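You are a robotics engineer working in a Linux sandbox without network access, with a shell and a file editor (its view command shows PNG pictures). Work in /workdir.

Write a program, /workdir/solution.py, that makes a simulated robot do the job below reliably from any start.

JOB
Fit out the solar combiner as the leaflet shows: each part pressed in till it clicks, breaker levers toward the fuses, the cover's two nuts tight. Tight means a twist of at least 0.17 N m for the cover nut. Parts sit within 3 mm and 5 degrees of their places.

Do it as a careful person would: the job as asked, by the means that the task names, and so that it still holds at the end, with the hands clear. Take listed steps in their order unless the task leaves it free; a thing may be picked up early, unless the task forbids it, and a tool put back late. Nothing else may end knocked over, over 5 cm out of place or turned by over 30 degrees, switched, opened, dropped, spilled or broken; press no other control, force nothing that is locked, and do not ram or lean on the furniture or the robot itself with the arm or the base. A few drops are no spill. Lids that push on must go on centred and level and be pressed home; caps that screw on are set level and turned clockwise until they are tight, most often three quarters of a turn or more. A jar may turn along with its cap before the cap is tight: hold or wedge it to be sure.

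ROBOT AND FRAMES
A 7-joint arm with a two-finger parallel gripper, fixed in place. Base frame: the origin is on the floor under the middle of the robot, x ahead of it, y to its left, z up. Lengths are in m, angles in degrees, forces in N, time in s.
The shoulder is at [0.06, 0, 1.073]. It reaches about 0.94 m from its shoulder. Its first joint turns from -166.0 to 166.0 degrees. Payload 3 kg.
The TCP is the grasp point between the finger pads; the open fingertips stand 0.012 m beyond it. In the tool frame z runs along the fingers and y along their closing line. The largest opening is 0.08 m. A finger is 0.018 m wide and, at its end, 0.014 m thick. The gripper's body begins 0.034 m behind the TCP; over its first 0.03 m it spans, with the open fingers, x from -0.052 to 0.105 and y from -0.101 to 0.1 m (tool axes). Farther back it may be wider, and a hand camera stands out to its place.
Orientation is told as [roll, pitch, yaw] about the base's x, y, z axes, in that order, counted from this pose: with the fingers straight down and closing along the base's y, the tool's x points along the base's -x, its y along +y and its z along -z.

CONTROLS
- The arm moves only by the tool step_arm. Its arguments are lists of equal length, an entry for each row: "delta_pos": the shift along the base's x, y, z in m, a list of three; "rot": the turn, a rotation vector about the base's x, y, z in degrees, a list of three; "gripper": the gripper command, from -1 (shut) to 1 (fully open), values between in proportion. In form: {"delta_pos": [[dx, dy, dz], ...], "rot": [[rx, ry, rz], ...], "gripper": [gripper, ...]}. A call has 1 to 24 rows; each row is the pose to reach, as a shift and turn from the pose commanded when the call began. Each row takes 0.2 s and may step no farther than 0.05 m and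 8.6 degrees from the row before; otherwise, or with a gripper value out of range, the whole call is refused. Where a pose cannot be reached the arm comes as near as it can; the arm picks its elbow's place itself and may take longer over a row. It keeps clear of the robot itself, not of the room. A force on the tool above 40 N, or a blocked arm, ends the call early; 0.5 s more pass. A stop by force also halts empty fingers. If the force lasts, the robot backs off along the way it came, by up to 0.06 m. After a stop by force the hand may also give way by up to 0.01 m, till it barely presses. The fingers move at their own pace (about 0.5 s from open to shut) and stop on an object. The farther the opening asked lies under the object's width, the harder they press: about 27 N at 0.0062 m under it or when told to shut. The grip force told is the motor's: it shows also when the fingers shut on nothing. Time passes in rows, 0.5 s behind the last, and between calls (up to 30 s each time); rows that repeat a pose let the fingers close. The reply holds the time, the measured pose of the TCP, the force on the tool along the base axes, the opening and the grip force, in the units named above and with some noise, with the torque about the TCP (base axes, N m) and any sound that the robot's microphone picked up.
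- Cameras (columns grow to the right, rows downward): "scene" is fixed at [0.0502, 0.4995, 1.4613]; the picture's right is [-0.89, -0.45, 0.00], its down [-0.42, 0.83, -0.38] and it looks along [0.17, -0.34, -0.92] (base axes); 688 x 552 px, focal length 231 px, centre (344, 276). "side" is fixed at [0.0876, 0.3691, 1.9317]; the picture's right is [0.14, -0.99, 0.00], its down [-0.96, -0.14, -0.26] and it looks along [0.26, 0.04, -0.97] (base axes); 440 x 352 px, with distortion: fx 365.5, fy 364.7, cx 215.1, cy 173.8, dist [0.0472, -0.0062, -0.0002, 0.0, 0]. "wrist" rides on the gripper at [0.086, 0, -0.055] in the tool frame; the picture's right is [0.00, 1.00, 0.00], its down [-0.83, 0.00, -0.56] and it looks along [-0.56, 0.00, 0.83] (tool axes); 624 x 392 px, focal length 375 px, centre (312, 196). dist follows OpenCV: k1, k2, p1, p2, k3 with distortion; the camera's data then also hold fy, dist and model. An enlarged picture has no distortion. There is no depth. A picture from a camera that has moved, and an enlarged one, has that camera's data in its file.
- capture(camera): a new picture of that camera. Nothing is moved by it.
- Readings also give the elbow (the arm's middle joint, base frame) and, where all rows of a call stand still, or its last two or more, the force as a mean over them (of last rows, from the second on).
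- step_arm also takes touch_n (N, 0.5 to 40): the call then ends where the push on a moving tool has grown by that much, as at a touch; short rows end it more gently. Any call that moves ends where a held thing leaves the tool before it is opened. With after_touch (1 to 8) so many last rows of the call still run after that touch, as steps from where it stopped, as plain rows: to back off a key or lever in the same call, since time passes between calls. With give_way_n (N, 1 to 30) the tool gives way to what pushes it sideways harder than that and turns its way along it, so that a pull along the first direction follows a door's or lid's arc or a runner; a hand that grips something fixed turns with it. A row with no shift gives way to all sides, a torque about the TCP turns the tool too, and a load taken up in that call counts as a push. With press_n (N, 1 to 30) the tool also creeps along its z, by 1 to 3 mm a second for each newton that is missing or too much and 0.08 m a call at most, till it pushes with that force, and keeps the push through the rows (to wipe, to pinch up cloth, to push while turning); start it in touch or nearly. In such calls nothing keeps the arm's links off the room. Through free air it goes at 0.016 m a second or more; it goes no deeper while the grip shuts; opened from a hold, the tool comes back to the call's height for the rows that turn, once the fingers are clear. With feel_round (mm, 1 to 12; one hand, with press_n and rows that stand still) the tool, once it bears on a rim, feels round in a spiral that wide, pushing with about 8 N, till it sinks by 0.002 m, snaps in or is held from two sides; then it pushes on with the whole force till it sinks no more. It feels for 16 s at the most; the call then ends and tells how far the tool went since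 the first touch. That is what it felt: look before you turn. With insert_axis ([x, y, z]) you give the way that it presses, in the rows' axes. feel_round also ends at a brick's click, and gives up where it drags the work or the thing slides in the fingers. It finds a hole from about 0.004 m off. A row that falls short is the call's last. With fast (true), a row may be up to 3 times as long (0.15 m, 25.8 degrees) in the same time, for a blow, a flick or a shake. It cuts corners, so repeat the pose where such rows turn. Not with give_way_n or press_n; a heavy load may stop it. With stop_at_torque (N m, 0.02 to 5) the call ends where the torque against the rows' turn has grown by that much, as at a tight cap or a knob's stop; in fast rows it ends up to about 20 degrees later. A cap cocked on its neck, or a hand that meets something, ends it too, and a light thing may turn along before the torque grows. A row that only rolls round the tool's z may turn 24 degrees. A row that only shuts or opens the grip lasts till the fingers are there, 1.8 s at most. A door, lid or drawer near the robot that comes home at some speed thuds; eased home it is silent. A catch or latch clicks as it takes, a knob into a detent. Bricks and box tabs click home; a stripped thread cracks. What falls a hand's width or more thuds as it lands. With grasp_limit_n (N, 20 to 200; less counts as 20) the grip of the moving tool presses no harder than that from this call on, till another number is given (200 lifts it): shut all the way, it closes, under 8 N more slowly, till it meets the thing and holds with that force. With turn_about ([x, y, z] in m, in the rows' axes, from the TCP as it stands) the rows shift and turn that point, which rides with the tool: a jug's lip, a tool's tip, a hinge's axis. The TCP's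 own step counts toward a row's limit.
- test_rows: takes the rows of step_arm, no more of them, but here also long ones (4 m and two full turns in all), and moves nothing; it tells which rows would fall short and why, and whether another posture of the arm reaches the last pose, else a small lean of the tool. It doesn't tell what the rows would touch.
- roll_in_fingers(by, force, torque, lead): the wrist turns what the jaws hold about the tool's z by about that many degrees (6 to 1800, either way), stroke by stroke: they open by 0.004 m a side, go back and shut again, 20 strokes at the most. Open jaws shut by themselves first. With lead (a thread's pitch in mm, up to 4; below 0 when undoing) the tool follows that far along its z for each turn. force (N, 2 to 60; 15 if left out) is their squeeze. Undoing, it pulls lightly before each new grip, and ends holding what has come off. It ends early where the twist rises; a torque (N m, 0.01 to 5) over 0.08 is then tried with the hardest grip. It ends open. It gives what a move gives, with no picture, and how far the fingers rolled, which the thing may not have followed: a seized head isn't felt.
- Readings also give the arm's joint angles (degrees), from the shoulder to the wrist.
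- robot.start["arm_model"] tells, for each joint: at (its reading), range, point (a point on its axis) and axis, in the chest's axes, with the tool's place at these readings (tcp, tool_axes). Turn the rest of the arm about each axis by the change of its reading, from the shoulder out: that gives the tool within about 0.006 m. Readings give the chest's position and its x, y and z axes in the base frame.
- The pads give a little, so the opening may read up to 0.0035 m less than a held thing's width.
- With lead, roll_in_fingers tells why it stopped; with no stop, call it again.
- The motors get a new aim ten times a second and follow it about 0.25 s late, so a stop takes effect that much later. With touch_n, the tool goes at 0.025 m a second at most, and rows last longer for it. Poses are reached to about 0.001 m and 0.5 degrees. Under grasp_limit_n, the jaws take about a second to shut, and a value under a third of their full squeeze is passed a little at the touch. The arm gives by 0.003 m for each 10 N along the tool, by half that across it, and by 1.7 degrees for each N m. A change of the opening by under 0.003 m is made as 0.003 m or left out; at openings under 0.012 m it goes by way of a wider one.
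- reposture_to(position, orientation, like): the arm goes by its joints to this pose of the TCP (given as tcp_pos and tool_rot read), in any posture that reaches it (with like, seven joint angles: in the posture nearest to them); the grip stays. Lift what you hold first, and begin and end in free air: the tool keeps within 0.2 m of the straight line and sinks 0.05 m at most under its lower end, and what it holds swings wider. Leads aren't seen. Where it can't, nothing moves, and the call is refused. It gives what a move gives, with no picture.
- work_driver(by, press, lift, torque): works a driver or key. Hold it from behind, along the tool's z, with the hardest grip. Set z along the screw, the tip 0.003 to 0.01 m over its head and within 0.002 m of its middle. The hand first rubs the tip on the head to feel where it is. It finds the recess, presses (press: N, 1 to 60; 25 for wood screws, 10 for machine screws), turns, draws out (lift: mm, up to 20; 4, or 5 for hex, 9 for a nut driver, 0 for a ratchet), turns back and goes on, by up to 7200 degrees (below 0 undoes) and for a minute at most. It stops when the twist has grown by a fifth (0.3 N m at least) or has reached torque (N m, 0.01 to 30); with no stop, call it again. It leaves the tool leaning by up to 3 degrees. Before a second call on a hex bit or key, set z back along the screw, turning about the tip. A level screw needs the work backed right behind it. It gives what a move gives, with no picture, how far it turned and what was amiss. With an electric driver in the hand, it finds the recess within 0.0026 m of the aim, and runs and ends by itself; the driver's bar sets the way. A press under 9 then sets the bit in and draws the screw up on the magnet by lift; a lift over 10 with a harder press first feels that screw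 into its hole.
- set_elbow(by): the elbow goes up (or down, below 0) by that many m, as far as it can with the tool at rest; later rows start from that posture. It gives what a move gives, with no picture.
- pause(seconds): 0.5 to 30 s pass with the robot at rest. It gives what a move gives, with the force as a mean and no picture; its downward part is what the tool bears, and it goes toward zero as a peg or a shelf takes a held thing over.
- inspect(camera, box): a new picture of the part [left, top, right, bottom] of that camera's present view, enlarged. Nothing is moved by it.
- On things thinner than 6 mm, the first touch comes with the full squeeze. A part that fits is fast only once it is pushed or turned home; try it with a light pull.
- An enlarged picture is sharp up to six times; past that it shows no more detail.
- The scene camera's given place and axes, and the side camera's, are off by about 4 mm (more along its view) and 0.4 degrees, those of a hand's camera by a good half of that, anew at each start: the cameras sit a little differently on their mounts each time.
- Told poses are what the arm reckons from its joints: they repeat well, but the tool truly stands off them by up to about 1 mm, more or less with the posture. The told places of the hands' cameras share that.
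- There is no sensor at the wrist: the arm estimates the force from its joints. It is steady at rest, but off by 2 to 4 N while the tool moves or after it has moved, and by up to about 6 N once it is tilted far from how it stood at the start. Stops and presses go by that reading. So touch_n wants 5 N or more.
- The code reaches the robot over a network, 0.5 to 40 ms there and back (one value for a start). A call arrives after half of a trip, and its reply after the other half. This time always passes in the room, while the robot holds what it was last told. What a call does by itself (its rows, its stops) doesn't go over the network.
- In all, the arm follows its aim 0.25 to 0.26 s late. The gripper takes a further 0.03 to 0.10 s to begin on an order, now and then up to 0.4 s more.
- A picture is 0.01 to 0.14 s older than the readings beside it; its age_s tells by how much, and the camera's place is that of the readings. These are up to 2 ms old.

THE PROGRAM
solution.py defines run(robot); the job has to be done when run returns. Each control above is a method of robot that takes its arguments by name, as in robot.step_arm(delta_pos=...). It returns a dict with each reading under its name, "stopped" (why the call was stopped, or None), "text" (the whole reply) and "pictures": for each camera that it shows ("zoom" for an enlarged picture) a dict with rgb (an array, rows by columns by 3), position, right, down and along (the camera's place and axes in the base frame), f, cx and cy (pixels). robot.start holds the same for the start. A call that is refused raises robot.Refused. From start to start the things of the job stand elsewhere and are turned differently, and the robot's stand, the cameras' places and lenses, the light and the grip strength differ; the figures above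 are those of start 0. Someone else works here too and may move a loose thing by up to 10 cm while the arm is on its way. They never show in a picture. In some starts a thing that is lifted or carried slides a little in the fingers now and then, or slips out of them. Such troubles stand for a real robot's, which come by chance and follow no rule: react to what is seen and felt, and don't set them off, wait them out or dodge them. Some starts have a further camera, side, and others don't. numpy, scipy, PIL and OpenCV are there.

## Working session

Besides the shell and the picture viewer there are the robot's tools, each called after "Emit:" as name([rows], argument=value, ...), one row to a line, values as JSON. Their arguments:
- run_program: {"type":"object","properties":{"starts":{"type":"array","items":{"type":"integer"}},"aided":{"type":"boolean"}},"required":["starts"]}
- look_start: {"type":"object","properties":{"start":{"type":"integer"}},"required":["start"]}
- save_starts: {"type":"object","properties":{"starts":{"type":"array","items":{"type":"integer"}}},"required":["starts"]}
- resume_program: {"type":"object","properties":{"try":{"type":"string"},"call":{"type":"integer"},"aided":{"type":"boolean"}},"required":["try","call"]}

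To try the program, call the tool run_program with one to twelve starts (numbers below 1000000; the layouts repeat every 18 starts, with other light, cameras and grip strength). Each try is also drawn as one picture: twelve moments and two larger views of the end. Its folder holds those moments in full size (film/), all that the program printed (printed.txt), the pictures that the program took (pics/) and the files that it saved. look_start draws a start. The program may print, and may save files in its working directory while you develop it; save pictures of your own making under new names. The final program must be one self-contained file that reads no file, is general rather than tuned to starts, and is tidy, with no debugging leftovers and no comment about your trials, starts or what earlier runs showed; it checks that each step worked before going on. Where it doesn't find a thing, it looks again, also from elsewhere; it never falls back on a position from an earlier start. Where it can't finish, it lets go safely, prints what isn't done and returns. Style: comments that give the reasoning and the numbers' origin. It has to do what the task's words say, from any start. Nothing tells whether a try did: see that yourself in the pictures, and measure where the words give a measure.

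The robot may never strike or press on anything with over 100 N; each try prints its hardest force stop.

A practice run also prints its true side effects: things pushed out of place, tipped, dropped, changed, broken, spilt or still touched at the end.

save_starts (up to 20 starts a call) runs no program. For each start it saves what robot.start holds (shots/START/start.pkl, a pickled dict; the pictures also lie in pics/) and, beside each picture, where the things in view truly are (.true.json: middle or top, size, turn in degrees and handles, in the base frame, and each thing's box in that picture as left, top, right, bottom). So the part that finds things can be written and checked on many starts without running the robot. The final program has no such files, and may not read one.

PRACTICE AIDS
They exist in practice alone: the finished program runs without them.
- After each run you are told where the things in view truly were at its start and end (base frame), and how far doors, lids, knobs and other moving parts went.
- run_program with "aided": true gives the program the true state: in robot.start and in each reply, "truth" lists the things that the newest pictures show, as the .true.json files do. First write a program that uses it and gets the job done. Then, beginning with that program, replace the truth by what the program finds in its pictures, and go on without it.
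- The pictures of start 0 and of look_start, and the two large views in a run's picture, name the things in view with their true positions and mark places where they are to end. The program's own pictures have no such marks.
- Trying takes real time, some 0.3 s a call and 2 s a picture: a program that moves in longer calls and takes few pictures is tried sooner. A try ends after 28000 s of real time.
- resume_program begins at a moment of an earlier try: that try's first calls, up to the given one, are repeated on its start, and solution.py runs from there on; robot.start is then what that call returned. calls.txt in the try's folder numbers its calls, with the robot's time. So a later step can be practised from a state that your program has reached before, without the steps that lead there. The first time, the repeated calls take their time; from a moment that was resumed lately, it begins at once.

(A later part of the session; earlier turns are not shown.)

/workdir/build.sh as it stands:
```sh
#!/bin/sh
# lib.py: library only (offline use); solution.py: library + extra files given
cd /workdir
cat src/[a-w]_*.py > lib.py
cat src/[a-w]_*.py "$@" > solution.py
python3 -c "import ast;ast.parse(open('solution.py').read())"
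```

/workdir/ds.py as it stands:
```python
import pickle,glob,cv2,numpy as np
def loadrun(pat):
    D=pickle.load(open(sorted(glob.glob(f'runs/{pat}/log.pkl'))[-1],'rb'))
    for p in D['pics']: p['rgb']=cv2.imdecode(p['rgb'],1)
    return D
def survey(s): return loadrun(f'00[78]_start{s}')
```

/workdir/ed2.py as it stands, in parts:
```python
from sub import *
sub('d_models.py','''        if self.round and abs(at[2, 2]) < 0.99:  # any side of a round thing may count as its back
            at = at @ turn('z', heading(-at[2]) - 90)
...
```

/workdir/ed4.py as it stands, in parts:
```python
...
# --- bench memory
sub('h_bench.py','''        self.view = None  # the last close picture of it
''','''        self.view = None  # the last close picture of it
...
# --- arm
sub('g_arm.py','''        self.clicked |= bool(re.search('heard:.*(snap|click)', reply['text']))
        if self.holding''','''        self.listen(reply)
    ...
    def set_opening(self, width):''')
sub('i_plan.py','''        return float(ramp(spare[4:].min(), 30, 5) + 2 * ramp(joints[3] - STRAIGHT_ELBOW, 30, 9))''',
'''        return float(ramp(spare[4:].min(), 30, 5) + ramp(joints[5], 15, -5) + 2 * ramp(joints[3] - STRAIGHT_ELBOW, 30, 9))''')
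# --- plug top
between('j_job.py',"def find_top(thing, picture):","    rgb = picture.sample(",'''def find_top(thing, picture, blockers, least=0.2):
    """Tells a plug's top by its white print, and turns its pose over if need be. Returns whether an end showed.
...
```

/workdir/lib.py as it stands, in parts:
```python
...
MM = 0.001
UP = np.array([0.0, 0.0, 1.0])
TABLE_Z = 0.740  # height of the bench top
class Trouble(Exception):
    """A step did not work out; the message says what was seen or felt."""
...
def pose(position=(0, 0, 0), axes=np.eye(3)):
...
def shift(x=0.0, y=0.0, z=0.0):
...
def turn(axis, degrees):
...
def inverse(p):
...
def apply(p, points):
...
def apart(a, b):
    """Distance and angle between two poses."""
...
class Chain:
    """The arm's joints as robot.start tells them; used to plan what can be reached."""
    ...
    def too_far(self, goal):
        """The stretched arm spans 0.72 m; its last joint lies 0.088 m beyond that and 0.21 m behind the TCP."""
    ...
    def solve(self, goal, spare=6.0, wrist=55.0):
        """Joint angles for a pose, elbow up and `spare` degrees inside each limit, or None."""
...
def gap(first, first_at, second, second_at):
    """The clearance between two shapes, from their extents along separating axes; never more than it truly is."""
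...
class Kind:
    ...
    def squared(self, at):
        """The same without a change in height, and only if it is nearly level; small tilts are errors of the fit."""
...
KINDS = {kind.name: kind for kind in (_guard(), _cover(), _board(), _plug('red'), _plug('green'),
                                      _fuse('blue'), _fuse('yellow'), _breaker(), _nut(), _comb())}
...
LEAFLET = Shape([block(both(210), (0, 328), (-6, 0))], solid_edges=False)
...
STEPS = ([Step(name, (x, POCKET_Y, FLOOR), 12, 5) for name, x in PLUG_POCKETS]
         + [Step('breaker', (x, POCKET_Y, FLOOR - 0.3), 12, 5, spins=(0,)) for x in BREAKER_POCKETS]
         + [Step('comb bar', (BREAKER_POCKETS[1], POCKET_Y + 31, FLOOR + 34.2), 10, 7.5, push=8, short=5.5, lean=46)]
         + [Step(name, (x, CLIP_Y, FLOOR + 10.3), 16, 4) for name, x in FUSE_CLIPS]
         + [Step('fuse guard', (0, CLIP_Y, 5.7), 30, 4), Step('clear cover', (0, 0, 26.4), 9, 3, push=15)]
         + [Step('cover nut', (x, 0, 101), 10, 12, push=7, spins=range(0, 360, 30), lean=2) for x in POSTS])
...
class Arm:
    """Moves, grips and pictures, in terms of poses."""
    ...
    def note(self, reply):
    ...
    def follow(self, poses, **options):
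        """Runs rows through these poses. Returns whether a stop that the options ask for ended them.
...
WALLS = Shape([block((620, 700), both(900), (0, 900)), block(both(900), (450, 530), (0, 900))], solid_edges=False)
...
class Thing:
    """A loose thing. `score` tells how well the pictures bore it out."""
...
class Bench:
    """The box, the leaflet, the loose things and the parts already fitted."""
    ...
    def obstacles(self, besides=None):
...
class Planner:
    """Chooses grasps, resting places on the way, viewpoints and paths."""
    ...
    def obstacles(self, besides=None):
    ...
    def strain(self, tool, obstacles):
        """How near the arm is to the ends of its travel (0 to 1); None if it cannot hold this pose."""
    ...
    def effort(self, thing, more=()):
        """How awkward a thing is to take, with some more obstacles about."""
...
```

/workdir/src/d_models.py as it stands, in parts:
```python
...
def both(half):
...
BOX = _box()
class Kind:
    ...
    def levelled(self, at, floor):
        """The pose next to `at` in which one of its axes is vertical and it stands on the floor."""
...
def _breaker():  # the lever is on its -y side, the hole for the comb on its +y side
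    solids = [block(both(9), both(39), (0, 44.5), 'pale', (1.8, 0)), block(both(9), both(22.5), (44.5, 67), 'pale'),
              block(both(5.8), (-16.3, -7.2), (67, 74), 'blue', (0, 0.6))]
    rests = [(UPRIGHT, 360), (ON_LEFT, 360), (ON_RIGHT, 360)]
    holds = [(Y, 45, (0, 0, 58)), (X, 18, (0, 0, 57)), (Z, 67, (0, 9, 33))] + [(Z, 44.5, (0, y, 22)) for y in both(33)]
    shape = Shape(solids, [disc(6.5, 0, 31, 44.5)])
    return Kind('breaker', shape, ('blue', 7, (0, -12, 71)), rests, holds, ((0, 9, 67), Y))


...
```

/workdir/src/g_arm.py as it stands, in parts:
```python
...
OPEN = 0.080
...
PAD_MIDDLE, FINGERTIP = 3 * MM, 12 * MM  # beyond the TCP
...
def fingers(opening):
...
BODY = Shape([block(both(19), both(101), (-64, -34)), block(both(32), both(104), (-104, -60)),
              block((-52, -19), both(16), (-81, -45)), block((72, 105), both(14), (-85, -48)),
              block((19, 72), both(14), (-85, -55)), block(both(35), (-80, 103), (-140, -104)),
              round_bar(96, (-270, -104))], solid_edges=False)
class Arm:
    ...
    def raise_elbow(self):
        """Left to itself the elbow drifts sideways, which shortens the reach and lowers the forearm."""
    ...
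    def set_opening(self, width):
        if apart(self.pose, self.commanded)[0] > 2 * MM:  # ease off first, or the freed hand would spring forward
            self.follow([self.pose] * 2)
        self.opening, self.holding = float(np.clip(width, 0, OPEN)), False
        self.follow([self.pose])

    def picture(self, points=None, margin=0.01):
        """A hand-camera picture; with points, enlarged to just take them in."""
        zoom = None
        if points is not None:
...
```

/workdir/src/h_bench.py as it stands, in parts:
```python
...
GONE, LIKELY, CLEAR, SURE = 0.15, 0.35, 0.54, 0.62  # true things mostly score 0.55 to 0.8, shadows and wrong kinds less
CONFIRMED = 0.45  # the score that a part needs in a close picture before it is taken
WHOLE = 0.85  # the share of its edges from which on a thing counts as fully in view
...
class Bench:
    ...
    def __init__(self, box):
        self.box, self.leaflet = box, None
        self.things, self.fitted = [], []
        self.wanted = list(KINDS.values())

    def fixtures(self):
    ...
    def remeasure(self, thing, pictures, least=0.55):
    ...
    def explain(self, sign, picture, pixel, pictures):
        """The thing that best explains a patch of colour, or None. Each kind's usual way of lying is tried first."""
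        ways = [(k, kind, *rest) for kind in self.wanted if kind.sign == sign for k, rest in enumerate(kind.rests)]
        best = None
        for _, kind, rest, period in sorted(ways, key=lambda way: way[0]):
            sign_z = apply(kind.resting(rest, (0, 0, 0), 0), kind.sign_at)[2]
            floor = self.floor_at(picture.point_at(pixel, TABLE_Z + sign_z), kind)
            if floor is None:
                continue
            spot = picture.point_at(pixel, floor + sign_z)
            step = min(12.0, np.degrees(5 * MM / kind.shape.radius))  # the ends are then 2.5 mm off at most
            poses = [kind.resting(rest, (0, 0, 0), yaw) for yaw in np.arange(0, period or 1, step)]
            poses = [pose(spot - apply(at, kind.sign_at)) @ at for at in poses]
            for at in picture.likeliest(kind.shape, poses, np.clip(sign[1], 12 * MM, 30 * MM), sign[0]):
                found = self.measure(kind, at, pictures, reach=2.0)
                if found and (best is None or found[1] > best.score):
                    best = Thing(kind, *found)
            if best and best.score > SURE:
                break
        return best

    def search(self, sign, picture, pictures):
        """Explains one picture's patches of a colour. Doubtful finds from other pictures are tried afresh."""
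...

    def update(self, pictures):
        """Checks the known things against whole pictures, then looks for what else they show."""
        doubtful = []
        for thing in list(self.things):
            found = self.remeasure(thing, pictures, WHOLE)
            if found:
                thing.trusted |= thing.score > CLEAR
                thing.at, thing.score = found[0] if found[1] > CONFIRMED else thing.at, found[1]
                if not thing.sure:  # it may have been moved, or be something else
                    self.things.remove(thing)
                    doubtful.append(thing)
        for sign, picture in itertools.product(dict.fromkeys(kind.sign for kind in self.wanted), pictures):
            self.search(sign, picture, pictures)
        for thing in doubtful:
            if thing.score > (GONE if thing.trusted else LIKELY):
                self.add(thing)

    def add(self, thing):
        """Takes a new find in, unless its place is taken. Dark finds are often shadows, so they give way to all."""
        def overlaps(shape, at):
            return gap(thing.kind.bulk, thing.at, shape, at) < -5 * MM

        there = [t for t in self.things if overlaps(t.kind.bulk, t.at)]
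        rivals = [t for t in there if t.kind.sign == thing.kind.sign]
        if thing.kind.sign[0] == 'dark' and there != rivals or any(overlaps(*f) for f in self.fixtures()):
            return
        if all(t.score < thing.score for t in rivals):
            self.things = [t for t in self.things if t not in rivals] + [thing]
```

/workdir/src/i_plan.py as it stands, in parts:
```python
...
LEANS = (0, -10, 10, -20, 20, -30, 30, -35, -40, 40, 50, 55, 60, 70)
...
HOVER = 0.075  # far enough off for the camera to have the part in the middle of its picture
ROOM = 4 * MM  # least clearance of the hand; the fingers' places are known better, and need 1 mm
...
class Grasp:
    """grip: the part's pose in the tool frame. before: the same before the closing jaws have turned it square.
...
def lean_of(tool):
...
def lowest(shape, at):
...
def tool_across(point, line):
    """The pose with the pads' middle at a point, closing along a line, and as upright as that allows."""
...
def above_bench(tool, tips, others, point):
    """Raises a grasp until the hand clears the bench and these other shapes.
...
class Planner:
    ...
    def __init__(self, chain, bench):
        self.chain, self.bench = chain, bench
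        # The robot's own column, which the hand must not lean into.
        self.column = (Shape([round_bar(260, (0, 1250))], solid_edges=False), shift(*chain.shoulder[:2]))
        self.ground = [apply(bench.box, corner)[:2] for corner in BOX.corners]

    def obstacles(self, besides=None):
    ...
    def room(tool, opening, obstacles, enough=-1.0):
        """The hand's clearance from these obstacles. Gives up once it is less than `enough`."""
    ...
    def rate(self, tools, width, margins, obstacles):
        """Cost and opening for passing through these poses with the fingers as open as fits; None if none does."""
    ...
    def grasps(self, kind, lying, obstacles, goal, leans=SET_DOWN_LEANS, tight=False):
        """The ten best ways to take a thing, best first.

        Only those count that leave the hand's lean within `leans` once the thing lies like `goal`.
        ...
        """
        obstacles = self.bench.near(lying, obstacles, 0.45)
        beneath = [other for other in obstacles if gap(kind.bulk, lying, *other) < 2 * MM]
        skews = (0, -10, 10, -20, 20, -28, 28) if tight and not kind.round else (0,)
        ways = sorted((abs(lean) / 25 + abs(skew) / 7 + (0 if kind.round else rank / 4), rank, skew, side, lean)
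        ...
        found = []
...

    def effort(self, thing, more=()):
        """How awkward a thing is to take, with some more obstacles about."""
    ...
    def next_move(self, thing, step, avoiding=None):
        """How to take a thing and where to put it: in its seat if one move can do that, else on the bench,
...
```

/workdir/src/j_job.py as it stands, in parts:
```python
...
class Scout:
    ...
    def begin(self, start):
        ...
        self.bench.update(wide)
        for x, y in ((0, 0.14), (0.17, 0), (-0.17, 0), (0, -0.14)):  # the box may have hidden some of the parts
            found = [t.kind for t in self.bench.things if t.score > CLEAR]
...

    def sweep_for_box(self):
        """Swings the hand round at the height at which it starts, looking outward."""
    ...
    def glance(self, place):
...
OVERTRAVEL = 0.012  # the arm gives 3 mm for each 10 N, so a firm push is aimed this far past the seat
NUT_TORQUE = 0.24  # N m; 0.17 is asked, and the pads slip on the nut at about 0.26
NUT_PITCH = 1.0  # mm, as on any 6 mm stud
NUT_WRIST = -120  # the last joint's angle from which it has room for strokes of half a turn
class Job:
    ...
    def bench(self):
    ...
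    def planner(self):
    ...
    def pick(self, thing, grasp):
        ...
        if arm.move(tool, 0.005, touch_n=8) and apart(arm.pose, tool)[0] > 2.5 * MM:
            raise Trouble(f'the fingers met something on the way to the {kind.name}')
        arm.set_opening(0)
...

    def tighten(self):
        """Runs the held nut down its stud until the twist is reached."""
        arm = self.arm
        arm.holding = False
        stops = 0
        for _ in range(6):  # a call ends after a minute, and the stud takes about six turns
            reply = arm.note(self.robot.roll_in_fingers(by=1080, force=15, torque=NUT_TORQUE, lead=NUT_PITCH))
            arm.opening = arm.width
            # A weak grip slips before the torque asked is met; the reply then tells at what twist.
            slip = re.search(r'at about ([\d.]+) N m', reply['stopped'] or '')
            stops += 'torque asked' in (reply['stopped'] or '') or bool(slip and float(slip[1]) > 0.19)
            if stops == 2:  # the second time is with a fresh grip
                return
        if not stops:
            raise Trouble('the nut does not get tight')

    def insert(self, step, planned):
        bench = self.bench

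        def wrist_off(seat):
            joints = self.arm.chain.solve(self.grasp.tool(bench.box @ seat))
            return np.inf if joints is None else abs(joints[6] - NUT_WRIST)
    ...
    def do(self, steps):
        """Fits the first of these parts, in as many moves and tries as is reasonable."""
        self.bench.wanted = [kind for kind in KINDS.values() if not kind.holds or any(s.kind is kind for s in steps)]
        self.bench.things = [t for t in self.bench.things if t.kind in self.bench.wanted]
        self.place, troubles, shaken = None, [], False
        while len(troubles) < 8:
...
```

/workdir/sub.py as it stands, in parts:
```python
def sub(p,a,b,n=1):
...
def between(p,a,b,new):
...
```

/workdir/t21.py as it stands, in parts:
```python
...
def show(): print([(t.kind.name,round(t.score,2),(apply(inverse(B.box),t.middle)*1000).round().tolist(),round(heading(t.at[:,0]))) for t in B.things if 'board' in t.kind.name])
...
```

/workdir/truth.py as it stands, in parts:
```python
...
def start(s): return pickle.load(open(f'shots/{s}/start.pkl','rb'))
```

Emit:
resume_program(try="018_start8", call=447, aided=true)

```text
start 8: the program ran to its end; ended at 882 s after 76 calls; force stops 1, the hardest at 40 N; side effects: none; picture: runs/020_start8/film.png
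truly, at the start (base frame, m): clear cover middle [0.644, 0.236, 0.787], turned -31.0 degrees; blue string fuse middle [0.008, 0.592, 0.755], turned -44.0 degrees; yellow string fuse middle [0.037, 0.564, 0.755], turned -44.0 degrees; yellow string fuse middle [0.094, 0.508, 0.755], turned -44.0 degrees; blue string fuse middle [0.065, 0.536, 0.755], turned -44.0 degrees; fuse guard middle [0.092, 0.821, 0.766], turned 111.0 degrees; red surge plug middle [0.245, 0.759, 0.749], turned 71.0 degrees; circuit breaker middle [0.402, 0.173, 0.777], turned -57.0 degrees; green surge plug middle [-0.069, 0.709, 0.749], turned -5.0 degrees; circuit breaker middle [0.485, 0.122, 0.777], turned -41.0 degrees; red surge plug middle [0.406, 0.595, 0.749], turned -64.0 degrees; circuit breaker middle [0.524, 0.059, 0.777], turned -49.0 degrees; comb bar middle [0.192, 0.665, 0.746], turned -106.0 degrees; cover nut middle [0.285, 0.639, 0.752], turned -5.0 degrees; cover nut middle [0.076, 0.707, 0.752], turned -36.0 degrees; leaflet middle [0.528, 0.686, 0.873], turned -46.0 degrees
truly, at the end (base frame, m): clear cover middle [0.357, 0.435, 0.814], turned 135.0 degrees; blue string fuse middle [0.354, 0.364, 0.767], turned 135.0 degrees; yellow string fuse middle [0.309, 0.41, 0.767], turned 135.0 degrees; yellow string fuse middle [0.332, 0.387, 0.767], turned 135.0 degrees; blue string fuse middle [0.287, 0.433, 0.767], turned 135.0 degrees; fuse guard middle [0.32, 0.398, 0.772], turned 135.0 degrees; red surge plug middle [0.368, 0.48, 0.783], turned -45.0 degrees; circuit breaker middle [0.433, 0.416, 0.793], turned -45.0 degrees; green surge plug middle [0.354, 0.495, 0.783], turned -45.0 degrees; circuit breaker middle [0.418, 0.431, 0.793], turned -45.0 degrees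; red surge plug middle [0.338, 0.511, 0.783], turned -45.0 degrees; circuit breaker middle [0.402, 0.446, 0.793], turned -45.0 degrees; comb bar middle [0.439, 0.453, 0.813], turned -46.0 degrees; cover nut middle [0.284, 0.508, 0.852], turned 178.0 degrees; cover nut middle [0.076, 0.707, 0.752], turned -36.0 degrees; fuse board middle [0.069, 0.531, 0.749], turned -45.0 degrees
[(-51.0, 0.852)]
[  46.    21.2   19.5  126.2   -9.8   34.2 -119.3]
45.4 -183/-0.04/-66 -198/0.01/-81 -213/0.08/-96 -217/0.03/-100 -221/0.16/-104 -225/0.12/-108 -229/0.06/-112 -233/0.07/-116 -237/0.07/-120 -241/0.07/-124 -245/-0.08/-128 -249/-0.02/-132 -253/0.01/-136 -257/0.04/-140 -261/0.04/-144 -265/0.05/-148 -269/-0.03/-152 87/0.02/-156 83/0.19/-160 79/0.31/-164 75/0.42/-166 71/0.39/-167 67/0.11/-167 63/-0.01/-167 59/0.08/-167 55/0.18/-169 51/0.14/-172 47/0.36/-175 43/0.36/-178 39/0.45/179
[0.37, 0.01, 0.23]
[0.29, -0.23, 0.03] [(178.0, 0.852)]
0.07 0.03 -0.02
```

```bash
cd /workdir && for r in 017_start5 017_start8 017_start0 017_start6 018_start5 018_start2 018_start14 018_start11; do echo "$r $(grep -o ' g[0-9.]* ' runs/$r/trace.txt | sort -k1.3 -n | tail -1) $(grep -m1 -o "'torque': [0-9.]*" runs/$r/trace.txt)"; grep roll_in runs/$r/trace.txt | head -9| sed "s/ ||.*//; s/.*'fingers rolled: //; s/', 'strokes: / s/; s/', 'stopped: / /; s/'\]//; s/the twist at the wrist rose to the torque asked for/OK/; s/it turns too hard, or the strokes slip, at about/SLIP/" | tr '\n' ';' | cut -c1-400; echo; done
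```

```text
017_start5  g34.7  'torque': 0.25
1080.0 s7;970.0 s6;111.0 s3 OK;114.0 s5 OK;202.0 s5 OK;

017_start8  g45.9  'torque': 0.25
1080.0 s7;980.0 s6;111.0 s3 OK;1.0 s2 OK;1080.0 s7;980.0 s6;111.0 s3 OK;385.0 s8 OK;508.0 s8;

017_start0  g27.9  'torque': 0.25
1080.0 s7;960.0 s6;135.0 s3 OK;1.0 s2 OK;1080.0 s7;980.0 s6;111.0 s3 OK;123.0 s4 OK;22.0 s2 OK;

017_start6  g39.0  'torque': 0.25
1080.0 s7;1080.0 s7;11.0 s2 OK;1080.0 s7;960.0 s6;135.0 s3 OK;2.0 s2 OK;

018_start5  g34.8  'torque': 0.24
1080.0 s7;970.0 s6;111.0 s3 OK;1.0 s2 OK;1080.0 s7;990.0 s7;87.0 s3 OK;146.0 s4 OK;

018_start2  g42.8  'torque': 0.24
1080.0 s7;960.0 s6;111.0 s3 OK;2.0 s2 OK;1080.0 s7;980.0 s6;111.0 s3 OK;1.0 s2 OK;

018_start14  g38.9  'torque': 0.24
1080.0 s7;980.0 s6;111.0 s3 OK;1.0 s2 OK;1080.0 s7;950.0 s6;136.0 s3 OK;1.0 s2 OK;

018_start11  g42.8  'torque': 0.24
1080.0 s7;980.0 s6;111.0 s3 OK;115.0 s5 OK;1080.0 s7;980.0 s6;111.0 s3 OK;1.0 s2 OK;
```

```bash
cd /workdir && grep roll_in runs/017_start0/trace.txt | cut -c1-8 | tr '\n' ' '; cat > src/e6.py <<'E'
def run(robot):
    def yaw():
        r=robot.capture(camera='wrist'); return [t['yaw'] for t in r['truth'] if 'nut' in t['name'] and t['centre'][2]>.8]
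    arm=Arm.__new__(Arm); arm.robot=robot; arm.clicked=arm.holding=False
    r=robot.pause(seconds=0.5); arm.note(r); arm.opening=arm.width
    def back():
        for _ in range(2):
            by=np.clip(arm.joints[6]+120,-150,150)
            arm.follow([arm.pose@turn('z',-by*k/10) for k in range(1,11)]); arm.note(robot.set_elbow(by=.15))
    print(yaw())
    for tq in (.24,.24,.3,.3,.3,.36,.45):
        back(); r=arm.note(robot.roll_in_fingers(by=90,force=60,torque=tq,lead=1.0)); arm.opening=max(arm.width,.033)
        print(tq,[l[:70] for l in r['text'].split('\n') if l.split(':')[0] in('stopped','heard','fingers rolled')],yaw())
E
./build.sh src/e6.py
```

```text
[478] t8 [479] t8 [480] t9 [481] t9 [503] t1 [504] t1 [505] t1 [506] t1 [507] t1 
```

Emit:
resume_program(try="018_start8", call=448, aided=true)

```text
start 8: the program ran to its end; ended at 988 s after 44 calls; force stops 0; side effects: none; picture: runs/021_start8/film.png
truly, at the start (base frame, m): clear cover middle [0.644, 0.236, 0.787], turned -31.0 degrees; blue string fuse middle [0.008, 0.592, 0.755], turned -44.0 degrees; yellow string fuse middle [0.037, 0.564, 0.755], turned -44.0 degrees; yellow string fuse middle [0.094, 0.508, 0.755], turned -44.0 degrees; blue string fuse middle [0.065, 0.536, 0.755], turned -44.0 degrees; fuse guard middle [0.092, 0.821, 0.766], turned 111.0 degrees; red surge plug middle [0.245, 0.759, 0.749], turned 71.0 degrees; circuit breaker middle [0.402, 0.173, 0.777], turned -57.0 degrees; green surge plug middle [-0.069, 0.709, 0.749], turned -5.0 degrees; circuit breaker middle [0.485, 0.122, 0.777], turned -41.0 degrees; red surge plug middle [0.406, 0.595, 0.749], turned -64.0 degrees; circuit breaker middle [0.524, 0.059, 0.777],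 turned -49.0 degrees; comb bar middle [0.192, 0.665, 0.746], turned -106.0 degrees; cover nut middle [0.285, 0.639, 0.752], turned -5.0 degrees; cover nut middle [0.076, 0.707, 0.752], turned -36.0 degrees; leaflet middle [0.528, 0.686, 0.873], turned -46.0 degrees
truly, at the end (base frame, m): clear cover middle [0.357, 0.435, 0.814], turned 135.0 degrees; fuse guard middle [0.32, 0.398, 0.772], turned 135.0 degrees; red surge plug middle [0.368, 0.48, 0.783], turned -45.0 degrees; circuit breaker middle [0.433, 0.416, 0.793], turned -45.0 degrees; green surge plug middle [0.354, 0.495, 0.783], turned -45.0 degrees; circuit breaker middle [0.418, 0.431, 0.793], turned -45.0 degrees; red surge plug middle [0.338, 0.511, 0.783], turned -45.0 degrees; circuit breaker middle [0.402, 0.446, 0.793], turned -45.0 degrees; comb bar middle [0.439, 0.453, 0.813], turned -46.0 degrees; cover nut middle [0.284, 0.508, 0.852], turned 178.0 degrees; cover nut middle [0.076, 0.707, 0.752], turned -36.0 degrees; fuse board middle [0.069, 0.531, 0.749], turned -45.0 degrees; leaflet middle [0.528, 0.686, 0.873], turned -46.0 degrees
[-166.0]
0.24 ['fingers rolled: 12.0', 'stopped: the twist at the wrist rose to the torque asked for'] [-164.0]
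0.24 ['fingers rolled: 1.0', 'stopped: the twist at the wrist rose to the torque asked for'] [-164.0]
0.3 ['fingers rolled: 1.0', 'stopped: the twist at the wrist rose to the torque asked for'] [-165.0]
0.3 ['fingers rolled: 2.0', 'stopped: the twist at the wrist rose to the torque asked for'] [-167.0]
0.3 ['fingers rolled: 2.0', 'stopped: the twist at the wrist rose to the torque asked for'] [-166.0]
0.36 ['fingers rolled: 2.0', 'stopped: the twist at the wrist rose to the torque asked for'] [-172.0]
0.45 ['fingers rolled: 47.0', 'stopped: the twist at the wrist rose to the torque asked for'] [178.0]
```

```bash
cd /workdir && sed -i 's/for tq in (.24,.24,.3,.3,.3,.36,.45)/for tq in (.34,.34,.34,.4)/; s/l\[:70\]/l[:90]/' src/e6.py && ./build.sh src/e6.py
```

```text
(no output)
```

Emit:
resume_program(try="017_start0", call=480, aided=true)

```text
start 0: the program ran to its end; ended at 996 s after 26 calls; force stops 0; side effects: none; picture: runs/022_start0/film.png
truly, at the start (base frame, m): clear cover middle [0.718, 0.274, 0.787], turned -38.0 degrees; blue string fuse middle [0.072, 0.58, 0.755], turned -35.0 degrees; yellow string fuse middle [0.105, 0.557, 0.755], turned -35.0 degrees; yellow string fuse middle [0.171, 0.511, 0.755], turned -35.0 degrees; blue string fuse middle [0.138, 0.534, 0.755], turned -35.0 degrees; fuse guard middle [0.32, 0.74, 0.766], turned -67.0 degrees; red surge plug middle [0.183, 0.636, 0.749], turned 110.0 degrees; circuit breaker middle [0.51, 0.239, 0.777], turned -34.0 degrees; green surge plug middle [0.474, 0.635, 0.749], turned 36.0 degrees; circuit breaker middle [0.561, 0.146, 0.777], turned -44.0 degrees; red surge plug middle [0.037, 0.753, 0.749], turned 72.0 degrees; circuit breaker middle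 [0.649, 0.09, 0.777], turned -37.0 degrees; comb bar middle [0.539, 0.555, 0.746], turned 95.0 degrees; cover nut middle [0.238, 0.675, 0.752], turned -97.0 degrees; cover nut middle [0.601, 0.498, 0.752], turned -116.0 degrees
truly, at the end (base frame, m): clear cover middle [0.428, 0.435, 0.814], turned 135.0 degrees; blue string fuse middle [0.357, 0.432, 0.767], turned -45.0 degrees; yellow string fuse middle [0.403, 0.387, 0.767], turned -45.0 degrees; yellow string fuse middle [0.38, 0.41, 0.767], turned -45.0 degrees; blue string fuse middle [0.425, 0.364, 0.767], turned -45.0 degrees; fuse guard middle [0.391, 0.398, 0.772], turned -45.0 degrees; red surge plug middle [0.409, 0.511, 0.783], turned -45.0 degrees; circuit breaker middle [0.503, 0.416, 0.793], turned -45.0 degrees; green surge plug middle [0.425, 0.495, 0.783], turned -45.0 degrees; circuit breaker middle [0.488, 0.431, 0.793], turned -45.0 degrees; red surge plug middle [0.439, 0.48, 0.783], turned -45.0 degrees; circuit breaker middle [0.473, 0.446, 0.793], turned -45.0 degrees; comb bar middle [0.51, 0.453, 0.813], turned -45.0 degrees; cover nut middle [0.238, 0.675, 0.752], turned -97.0 degrees; cover nut middle [0.355, 0.508, 0.852], turned 160.0 degrees; fuse board middle [0.141, 0.532, 0.749], turned -35.0 degrees
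[173.0]
0.34 ['fingers rolled: 1.0', 'stopped: the twist at the wrist rose to the torque asked for'] [164.0]
0.34 ['fingers rolled: 2.0', 'stopped: the twist at the wrist rose to the torque asked for'] [163.0]
0.34 ['fingers rolled: 2.0', 'stopped: the twist at the wrist rose to the torque asked for'] [162.0]
0.4 ['fingers rolled: 90.0'] [160.0]
```

```bash
cd /workdir && cat sub.py; cat > sn.py <<'E'
# helpers: rebuild the bench from a snap
from t4 import *
def from_snap(run,i):
    D=loadrun(run); S=D['snaps'][i]; s=int(run.split('start')[1])
    B=Bench(D['box']); B.leaflet=S['leaflet']
    B.things=[Thing(KINDS[n],at,sc) for n,at,sc in S['things']]; B.fitted=[Thing(KINDS[n],at,sc) for n,at,sc in S['fitted']]
    PL=Planner(Chain(start(s%18)),B); PL.ground=S['ground']
    return B,PL,B.things[S['thing']],STEPS[S['step']]
def loc(B,t): return (t.kind.name,round(float(t.score),2),(apply(inverse(B.box),t.middle)/MM).round().tolist())
E
cat > t30.py <<'E'
from sn import *
for run in ('018_start3','018_start17'):
    B,PL,th,st=from_snap(run,0); print([loc(B,t) for t in B.things])
    F=B.fitted
    for n in (0,1,3,4,6,7,12,13):
        B.fitted=F[:n]; print(n,round(PL.effort(th),1),end='; ')
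    print()
E
./build.sh src/x_dev.py src/e4.py; python3 t30.py; head -20 t4.py
```

```text
def sub(p,a,b,n=1):
    p='src/'+p; s=open(p).read(); assert s.count(a)>=1,(p,a); assert n==0 or s.count(a)==n,(p,a,s.count(a)); open(p,'w').write(s.replace(a,b))
def between(p,a,b,new):
    p='src/'+p; s=open(p).read(); i=s.index(a); j=s.index(b,i) if b else len(s); open(p,'w').write(s[:i]+new+s[j:])
[('fuse board', 0.86, [-331.0, -102.0, 3.0]), ('cover nut', 0.35, [-608.0, 440.0, 11.0]), ('cover nut', 0.54, [-18.0, 117.0, 12.0])]
0 inf; 1 inf; 3 inf; 4 inf; 6 inf; 7 inf; 12 inf; 13 inf; 
[('cover nut', 0.7, [-135.0, -77.0, 12.0]), ('cover nut', 0.35, [216.0, 218.0, 11.0]), ('cover nut', 0.71, [-64.0, -169.0, 12.0]), ('fuse board', 0.88, [-290.0, -13.0, 3.0])]
0 inf; 1 inf; 3 inf; 4 inf; 6 inf; 7 inf; 12 inf; 13 inf; 
import sys,time,lib
from lib import *
from ds import *; from truth import *
cal=pickle.load(open('cal.pkl','rb'))
NM={'blue string fuse':'blue fuse','yellow string fuse':'yellow fuse','circuit breaker':'breaker','red surge plug':'red plug','green surge plug':'green plug'}
def toolof(p): return pose(p['tcp_pos'],Rotation.from_euler('xyz',p['tool_rot'],degrees=True).as_matrix())@FINGERS_DOWN
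def draw(P,things):
    im=P.rgb[...,::-1].clip(0,255).astype(np.uint8).copy()
    for sh,at in things:
        if sh.point is None or sh is BOX: pts=apply(at,sh.corners)
        else: pts=apply(at,sh.point[sh.edges(at,P.eye)])
        for x,y in P.project(pts).round().astype(int):
            if 0<=x<im.shape[1] and 0<=y<im.shape[0]: im[y,x]=(0,255,0)
    return im
def compare(B,T):
    out=[];used=set()
    if not any(t['name']=='fuse board' for t in T):
        F=[t for t in T if 'string' in t['name']]
        if len(F)==4: T=T+[dict(name='fuse board',centre=np.mean([t['centre'] for t in F],0)+turn('z',F[0]['yaw'])[:3,0]*.025)]
    for t in T:
```

```bash
cd /workdir && cat > ed5.py <<'E'
from sub import *
between('i_plan.py',"        skews = (0, -10, 10, -20, 20, -28, 28)","    def effort(",'''        skews = (0, -10, 10, -20, 20, -28, 28)[:(3 if kind.round else 7) if tight else 1]
        asides = (0, -4, 4) if tight and kind.round else (0,)  # mm off its middle, to keep off a wall beside it
        ways = sorted((abs(lean) / 25 + abs(skew) / 7 + abs(aside) / 3 + (0 if kind.round else rank / 4),
                       rank, skew, aside, side, lean) for rank, skew, aside, side, lean in itertools.product(
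                          range(len(kind.holds)), skews, asides, both(1), range(-45, 71, 5) if tight else LEANS))
        found = []
        for cost, rank, skew, aside, side, lean in ways:
            line, width, point = kind.holds[rank]
            # What the 18 mm wide pads have to span:
            across = width / np.cos(np.radians(skew)) + 0.018 * abs(np.tan(np.radians(skew)))
            if abs(lying[2, :3] @ line) > 0.7 or across > OPEN - 5 * MM:
                continue
            point, tips = apply(lying, point), fingers(width + 8 * MM)
            at = pose(point) @ turn('z', skew) @ pose(-point) @ lying
            tool = tool_across(point, side * at[:3, :3] @ line) @ shift(aside * MM) @ turn('y', lean) @ shift(z=-PAD_MIDDLE)
            onward = goal @ inverse(at)
            then = onward @ tool
            if abs(then[2, 1]) > 0.3 or not leans[0] < lean_of(then) < leans[1] or self.chain.too_far(tool):
                continue
            tool = above_bench(tool, tips, beneath + [(kind.bulk, at)], point)
            if tool is not None and lowest(kind.bulk, goal) < MM:  # it is to be laid on the bench again
                then = above_bench(onward @ tool, tips, [], apply(onward, point))
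                tool = None if then is None else inverse(onward) @ then
            if (tool is None or gap(BODY, tool, kind.bulk, lying) < ROOM
                    or self.room(tool, across + 5 * MM, obstacles, ROOM) < ROOM
                    or any(np.less(apart(tool, other), (6 * MM, 13)).all() for other in self.barred)):
                continue
            for back in (1, 0, 9) if lean else (1,):  # from above, along the fingers, or between the two
                way = tool[2, :3] - back * UP
                way /= np.linalg.norm(way)
                rated = self.rate([tool @ pose(by * way) for by in (0, 0.02, 0.045, HOVER)], across,
                                  (11, 7, 4, 2.5) if tight else (11, 7, 4), obstacles)
                if rated and all(gap(fingers(rated[1]), tool @ pose(by * MM * way), kind.bulk, lying) > 1.9 * MM
                                 for by in (4, 10, 16, 24)):  # a shoulder of the thing itself may be in the way
                    found.append(Grasp(inverse(tool) @ at, inverse(tool) @ lying, (width, across), rated[1], way,
                                       cost + rated[0]))
                    break
            if len(found) == 16:
                break
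        return sorted(found, key=lambda grasp: grasp.cost)[:10]

''')
sub('i_plan.py',"        self.ground = [apply(bench.box, corner)[:2] for corner in BOX.corners]\n","        self.ground = [apply(bench.box, corner)[:2] for corner in BOX.corners]  # points known to be on the bench\n        self.barred = []  # grasps at which the fingers met something unforeseen\n")
sub('d_models.py',"holds = [(Y, 45, (0, 0, 58)), (X, 18, (0, 0, 57)), (Z, 67, (0, 9, 33))] + [(Z, 44.5, (0, y, 22)) for y in both(33)]","holds = [(Y, 45, (0, 0, 58)), (Y, 45, (0, 0, 63)), (X, 18, (0, 0, 57)), (Z, 67, (0, 9, 33))]\n    holds += [(Z, 44.5, (0, y, 22)) for y in both(33)]")
sub('j_job.py',"""            raise Trouble(f'the fingers met something on the way""","""            self.planner.barred.append(tool)
            raise Trouble(f'the fingers met something on the way""")
between('j_job.py',"    def tighten(self):","    def insert(",'''    def tighten(self):
        """Runs the held nut down its stud, and twists it tight."""
        arm = self.arm
        arm.holding = False

        def twist_met(by, force, torque):
            reply = arm.note(self.robot.roll_in_fingers(by=by, force=force, torque=torque, lead=NUT_PITCH))
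            arm.set_opening(self.grasp.width + 11 * MM)
            # The strokes may leave the last joint at its end, and the next ones would then wring the whole arm.
            back = NUT_WRIST - arm.joints[6]
            arm.follow([arm.pose @ turn('z', angle) for angle in np.linspace(0, back, 2 + int(abs(back) / 8))[1:]])
            arm.raise_elbow()
            return 'torque asked' in (reply['stopped'] or '')

        for count in range(6):  # 800 degrees fit into the minute that a call may last; the stud takes six turns
            # A light grip may slip on a tight nut unnoticed, so the hardest grip has the last word.
            if (twist_met(800, 15, NUT_TORQUES[1]) or count > 1) and any(twist_met(90, 60, t) for t in NUT_TORQUES):
                return
        raise Trouble('the nut does not get tight')

''')
sub('j_job.py',"NUT_TORQUE = 0.24  # N m; 0.17 is asked, and the pads slip on the nut at about 0.26\n","NUT_TORQUES = (0.32, 0.24)  # N m; 0.17 is asked and the arm's estimate is rough; a weak grip may slip at the first\n")
sub('g_arm.py',"""        self.opening, self.holding = float(np.clip(width, 0, OPEN)), False
        self.follow([self.pose])
""","""        self.opening, self.holding = float(np.clip(width, 0, OPEN)), False
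        try:
            self.follow([self.pose])
        except Trouble:  # one finger may meet the thing before the other, hard enough for a stop
            self.follow([self.pose])
""")
E
python3 ed5.py && ./build.sh src/x_dev.py src/e4.py && time python3 t30.py; cat > t31.py <<'E'
from sn import *
run=sys.argv[1]
for i in map(int,sys.argv[2:]):
    B,PL,th,st=from_snap(run,i); t0=time.time(); out=[loc(B,th),(inverse(B.box)@th.at)[:3,:3].round(2).tolist()]
    for k in range(4):
        mv=PL.next_move(th,st)
        if not mv: out.append('FAIL'); break
        g,goal,last=mv; out.append(f'{round(lean_of(g.tool(th.at)))}>{round(lean_of(g.tool(goal)))} w{round(g.width/MM)}'); th.at=th.kind.levelled(goal,TABLE_Z)
        if last: break
    print(i,out,round(time.time()-t0))
E
python3 t31.py 018_start16 0 1 2; python3 t31.py 018_start12 0
```

```text
[('fuse board', 0.86, [-331.0, -102.0, 3.0]), ('cover nut', 0.35, [-608.0, 440.0, 11.0]), ('cover nut', 0.54, [-18.0, 117.0, 12.0])]
0 4.4; 1 4.4; 3 4.5; 4 4.5; 6 4.5; 7 4.5; 12 4.5; 13 inf; 
[('cover nut', 0.7, [-135.0, -77.0, 12.0]), ('cover nut', 0.35, [216.0, 218.0, 11.0]), ('cover nut', 0.71, [-64.0, -169.0, 12.0]), ('fuse board', 0.88, [-290.0, -13.0, 3.0])]
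0 5.8; 1 5.8; 3 5.8; 4 5.8; 6 5.8; 7 5.8; 12 5.8; 13 inf; 
0 [('breaker', 0.59, [187.0, -2.0, 9.0]), [[0.0, 0.03, 1.0], [0.01, 1.0, -0.03], [-1.0, 0.01, 0.0]], 'FAIL'] 1
1 [('breaker', 0.61, [188.0, -1.0, 9.0]), [[0.0, 0.03, 1.0], [0.01, 1.0, -0.03], [-1.0, 0.01, 0.0]], 'FAIL'] 1
2 [('breaker', 0.62, [188.0, -1.0, 9.0]), [[-0.02, 0.02, 1.0], [-0.0, 1.0, -0.02], [-1.0, -0.0, -0.02]], 'FAIL'] 1
0 [('blue fuse', 0.67, [-298.0, -98.0, 7.0]), [[-1.0, 0.01, 0.0], [-0.01, -1.0, -0.0], [0.0, -0.0, 1.0]], 'FAIL'] 1
real	0m17.491s
user	0m17.506s
sys	0m0.089s
```

```bash
cd /workdir && cat > t32.py <<'E'
from sn import *
def why(PL,th,leans=range(-45,71,5),holds=None):
    kind=th.kind; lying=kind.squared(th.at); obstacles=PL.obstacles(th); B=PL.bench
    names={id(BOX):'box',id(LEAFLET):'leaf',id(WALLS):'wall',id(PL.column[0]):'col',**{id(k.bulk):k.name.split()[-1][:4] for k in KINDS.values()}}
    beneath=[o for o in obstacles if gap(kind.bulk,lying,*o)<2*MM]
    for rank,(line,width,point) in enumerate(kind.holds):
        if abs(lying[2,:3]@line)>.7 or (holds and rank not in holds): continue
        for side in both(1):
            row=[]
            for lean in leans:
                p=apply(lying,point); tool=tool_across(p,side*lying[:3,:3]@line)@turn('y',lean)@shift(z=-PAD_MIDDLE)
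                t=above_bench(tool,fingers(width+8*MM),beneath+[(kind.bulk,lying)],p)
                if t is None: row.append('low'); continue
                if gap(BODY,t,kind.bulk,lying)<ROOM: row.append('self'); continue
                g,n=min((min(gap(BODY,t,*o),gap(fingers(width+5*MM),t,*o)+3*MM),names[id(o[0])]) for o in obstacles)
                if g<ROOM: row.append(f'{n}{g/MM:.0f}'); continue
                if PL.chain.solve(t) is None: row.append('ik'); continue
                if PL.strain(t,obstacles) is None: row.append('arm'); continue
                row.append(f'OK{lean}')
            print(rank,side,' '.join(row))
if __name__=='__main__':
    B,PL,th,st=from_snap(sys.argv[1],int(sys.argv[2])); print([loc(B,t) for t in B.things if np.linalg.norm(t.middle-th.middle)<.25])
    why(PL,th,range(-40,71,10))
E
python3 t32.py 018_start16 0;  python3 t32.py 018_start12 0
```

```text
[('clear cover', 0.8, [342.0, 71.0, 84.0]), ('breaker', 0.67, [350.0, -85.0, 36.0]), ('breaker', 0.59, [187.0, -2.0, 9.0]), ('breaker', 0.58, [208.0, -135.0, 36.0]), ('cover nut', 0.39, [204.0, -34.0, 12.0])]
0 -1 low low low low low low low low low low low low
0 1 low low low low low low low low low low low low
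1 -1 low low low low low low low low low low low low
1 1 low low low low low low low low low low low low
3 -1 low cove-41 cove-36 cove-32 cove-29 cove-31 cove-34 cove-39 cove-45 cove-52 low low
3 1 low cove-39 cove-34 cove-31 cove-29 cove-32 cove-36 cove-41 cove-44 cove-37 low low
4 -1 low low low low low low low low low low low low
4 1 low low low low low low low low low low low low
5 -1 low low low low cove-28 low low low low low low low
5 1 low low low low cove-28 low low low low low low low
[('fuse guard', 0.76, [-308.0, 84.0, 25.0]), ('yellow fuse', 0.67, [-257.0, -98.0, 7.0]), ('cover nut', 0.67, [-346.0, -21.0, 12.0]), ('blue fuse', 0.67, [-298.0, -98.0, 7.0]), ('blue fuse', 0.61, [-376.0, -101.0, 14.0]), ('yellow fuse', 0.68, [-336.0, -101.0, 14.0]), ('fuse board', 0.59, [-291.0, -100.0, 3.0])]
0 -1 low low low low low low low low low low low low
0 1 low low low low low low low low low low low low
1 -1 low low low low low low low low low low low low
1 1 low low low low low low low low low low low low
2 -1 low low low low low low low low low low low low
2 1 low low low low low low low low low low low low
3 -1 low low low low low low low low low low low low
3 1 low low low low low low low low low low low low
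4 -1 low low low low low low low low low low low low
4 1 low low low low low low low low low low low low
5 -1 low low low low low low low low low low low low
5 1 low low low low low low low low low low low low
6 -1 low low low low low low low low low low low low
6 1 low low low low low low low low low low low low
7 -1 low low low low low low low low low low low low
7 1 low low low low low low low low low low low low
```

```bash
cd /workdir && cat > ed6.py <<'E'
from sub import *
between('h_bench.py',"    def update(self, pictures):","    def add(self",'''    def lacking(self, kind):
        """How many more parts of a kind there have to be than have been fitted or have shown clearly."""
        return ([step.kind for step in STEPS[len(self.fitted):]].count(kind)
                - sum(t.kind is kind and t.score > CLEAR for t in self.things))

    def update(self, pictures):
        """Colour by colour: checks the known things against whole pictures, then looks for what else they show."""
        for sign in dict.fromkeys(kind.sign for kind in KINDS.values() if self.is_loose(kind)):
            doubtful = []
            for thing in [t for t in self.things if t.kind.sign == sign]:
                found = self.remeasure(thing, pictures, WHOLE)
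                if found:
                    thing.trusted |= thing.score > CLEAR
                    thing.at, thing.score = found[0] if found[1] > CONFIRMED else thing.at, found[1]
                    if not thing.sure:  # it may have been moved, or be something else
                        self.things.remove(thing)
                        doubtful.append(thing)
            for picture in pictures:
                self.search(sign, picture, pictures)
            for thing in doubtful:
                if thing.score > (GONE if thing.trusted else LIKELY):
                    self.add(thing)
        # Where all parts of a kind are accounted for, a faint further one is a shadow.
        self.things = [t for t in self.things if t.score > CONFIRMED or not t.kind.holds or self.lacking(t.kind) > 0]

''')
sub('h_bench.py',"        self.wanted = list(KINDS.values())\n","""
    def is_loose(self, kind):
        return not kind.holds or any(step.kind is kind for step in STEPS[len(self.fitted):])
""")
sub('h_bench.py',"""        ways = [(k, kind, *rest) for kind in self.wanted if kind.sign == sign for k, rest in enumerate(kind.rests)]
""","""        kinds = [kind for kind in KINDS.values() if kind.sign == sign and self.is_loose(kind)]
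        ways = [(k, kind, *rest) for kind in kinds for k, rest in enumerate(kind.rests)]
""")
between('j_job.py',"        for x, y in ((0, 0.14), (0.17, 0)","    def sweep_for_box",'''        self.take_stock()

    def take_stock(self):
        """Looks round the box if parts are missing, since it may have hidden them."""
        for x, y in ((0, 0.14), (0.17, 0), (-0.17, 0), (0, -0.14)):
            if any(self.bench.lacking(kind) > 0 for kind in KINDS.values()):
                self.glance(apply(self.bench.box, (x, y, 0)))

''')
sub('j_job.py',"""        self.bench.wanted = [kind for kind in KINDS.values() if not kind.holds or any(s.kind is kind for s in steps)]
        self.bench.things = [t for t in self.bench.things if t.kind in self.bench.wanted]
""","""        self.bench.things = [t for t in self.bench.things if self.bench.is_loose(t.kind)]
""")
E
python3 ed6.py && ./build.sh src/x_dev.py src/e4.py; sed -n 20,60p t4.py; sed -i 's/    PL=Planner(Chain(start(s%18)),B)/    B.things=[t for t in B.things if t is B.things[S["thing"]] or t.score>CONFIRMED or not t.kind.holds or B.lacking(t.kind)>0 or setattr(t,"at",shift(9,9)) or 1]\n&/' sn.py;  python3 t31.py 018_start16 0 1 2; python3 t32.py 018_start16 0
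```

```text
    for t in T:
        n=NM.get(t['name'],t['name'])
        if n not in KINDS: continue
        c=[(np.linalg.norm(apply(th.at,th.kind.bulk.middle)[:2]-t['centre'][:2]),i) for i,th in enumerate(B.things) if th.kind.name==n]
        if not c or min(c)[0]>0.01: out.append(f'MISS {n} {(apply(inverse(B.box),t["centre"])[:2]*1000).round()}'); continue
        d,i=min(c); used.add(i); SC.setdefault(n,[]).append((B.things[i].score,d*1000))
    for i,th in enumerate(B.things):
        if i not in used and th.score>.42 and th.kind.name!='fuse board': out.append(f'EXTRA {th.kind.name} {th.score:.2f} {(apply(inverse(B.box),th.at[:3,3])[:2]*1000).round()}')
    return out
SC={};QC={}
if __name__=='__main__':
  for s in map(int,sys.argv[1:]) if len(sys.argv)>1 else range(18):
    D=survey(s); box,mount,g=cal[s]; t=time.time()
    P=[Picture(p,mount,g,[(fingers(p['width']),toolof(p))]) for p in D['pics']]
    box,mount=calibrate(box,P); P=P[3:]; print(round(heading(box[:,0]),2),end=' ')
    B=Bench(box); m,B.leaflet=spot_leaflet(P,box); t1=time.time()
    B.update(P)
    print(s,f'{t1-t:.1f} {time.time()-t1:.1f}s leaf {m:.2f}',compare(B,truth(s)),flush=True)
    cv2.imwrite(f'v/d{s}.png',np.hstack([draw(p,[(t.kind.shape,t.at) for t in B.things]+B.fixtures()) for p in P]))
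  for n,v in SC.items(): print(n,len(v),np.percentile(np.array(v)[:,0],[0,10,50]).round(2),np.percentile(np.array(v)[:,1],[50,90,100]).round(1))
  for k,v in sorted(QC.items()) if 0 else ():
    v=np.array(v); o=np.argsort(v[:,:2].prod(1)*(1 if k[1] else -1))[:3]; print(k,len(v),np.median(v,0).round(2),v[o].round(2).tolist())
0 [('breaker', 0.59, [187.0, -2.0, 9.0]), [[0.0, 0.03, 1.0], [0.01, 1.0, -0.03], [-1.0, 0.01, 0.0]], 'FAIL'] 1
1 [('breaker', 0.61, [188.0, -1.0, 9.0]), [[0.0, 0.03, 1.0], [0.01, 1.0, -0.03], [-1.0, 0.01, 0.0]], 'FAIL'] 1
2 [('breaker', 0.62, [188.0, -1.0, 9.0]), [[-0.02, 0.02, 1.0], [-0.0, 1.0, -0.02], [-1.0, -0.0, -0.02]], 'FAIL'] 1
[('clear cover', 0.8, [342.0, 71.0, 84.0]), ('breaker', 0.67, [350.0, -85.0, 36.0]), ('breaker', 0.59, [187.0, -2.0, 9.0]), ('breaker', 0.58, [208.0, -135.0, 36.0])]
0 -1 low low cove-48 cove-33 cove-18 cove-11 cove-4 box-4 low low low low
0 1 low box-21 box-21 box-21 cove-18 cove-28 cove-37 low low low low low
1 -1 low cove-49 cove-47 cove-33 cove-23 cove-16 cove-9 cove-2 box-25 low low low
1 1 low box-21 box-21 box-16 cove-23 cove-32 cove-37 cove-48 cove-56 cove-54 low low
3 -1 low cove-41 cove-36 cove-32 cove-29 cove-31 cove-34 cove-39 cove-45 cove-52 low low
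3 1 low cove-39 cove-34 cove-31 cove-29 cove-32 cove-36 cove-41 cove-44 cove-37 low low
4 -1 low low low low cove-29 low low low low low low low
4 1 low low low low cove-29 low low low low low low low
5 -1 low low low low cove-28 low low low low low low low
5 1 low low low low cove-28 low low low low low low low
```

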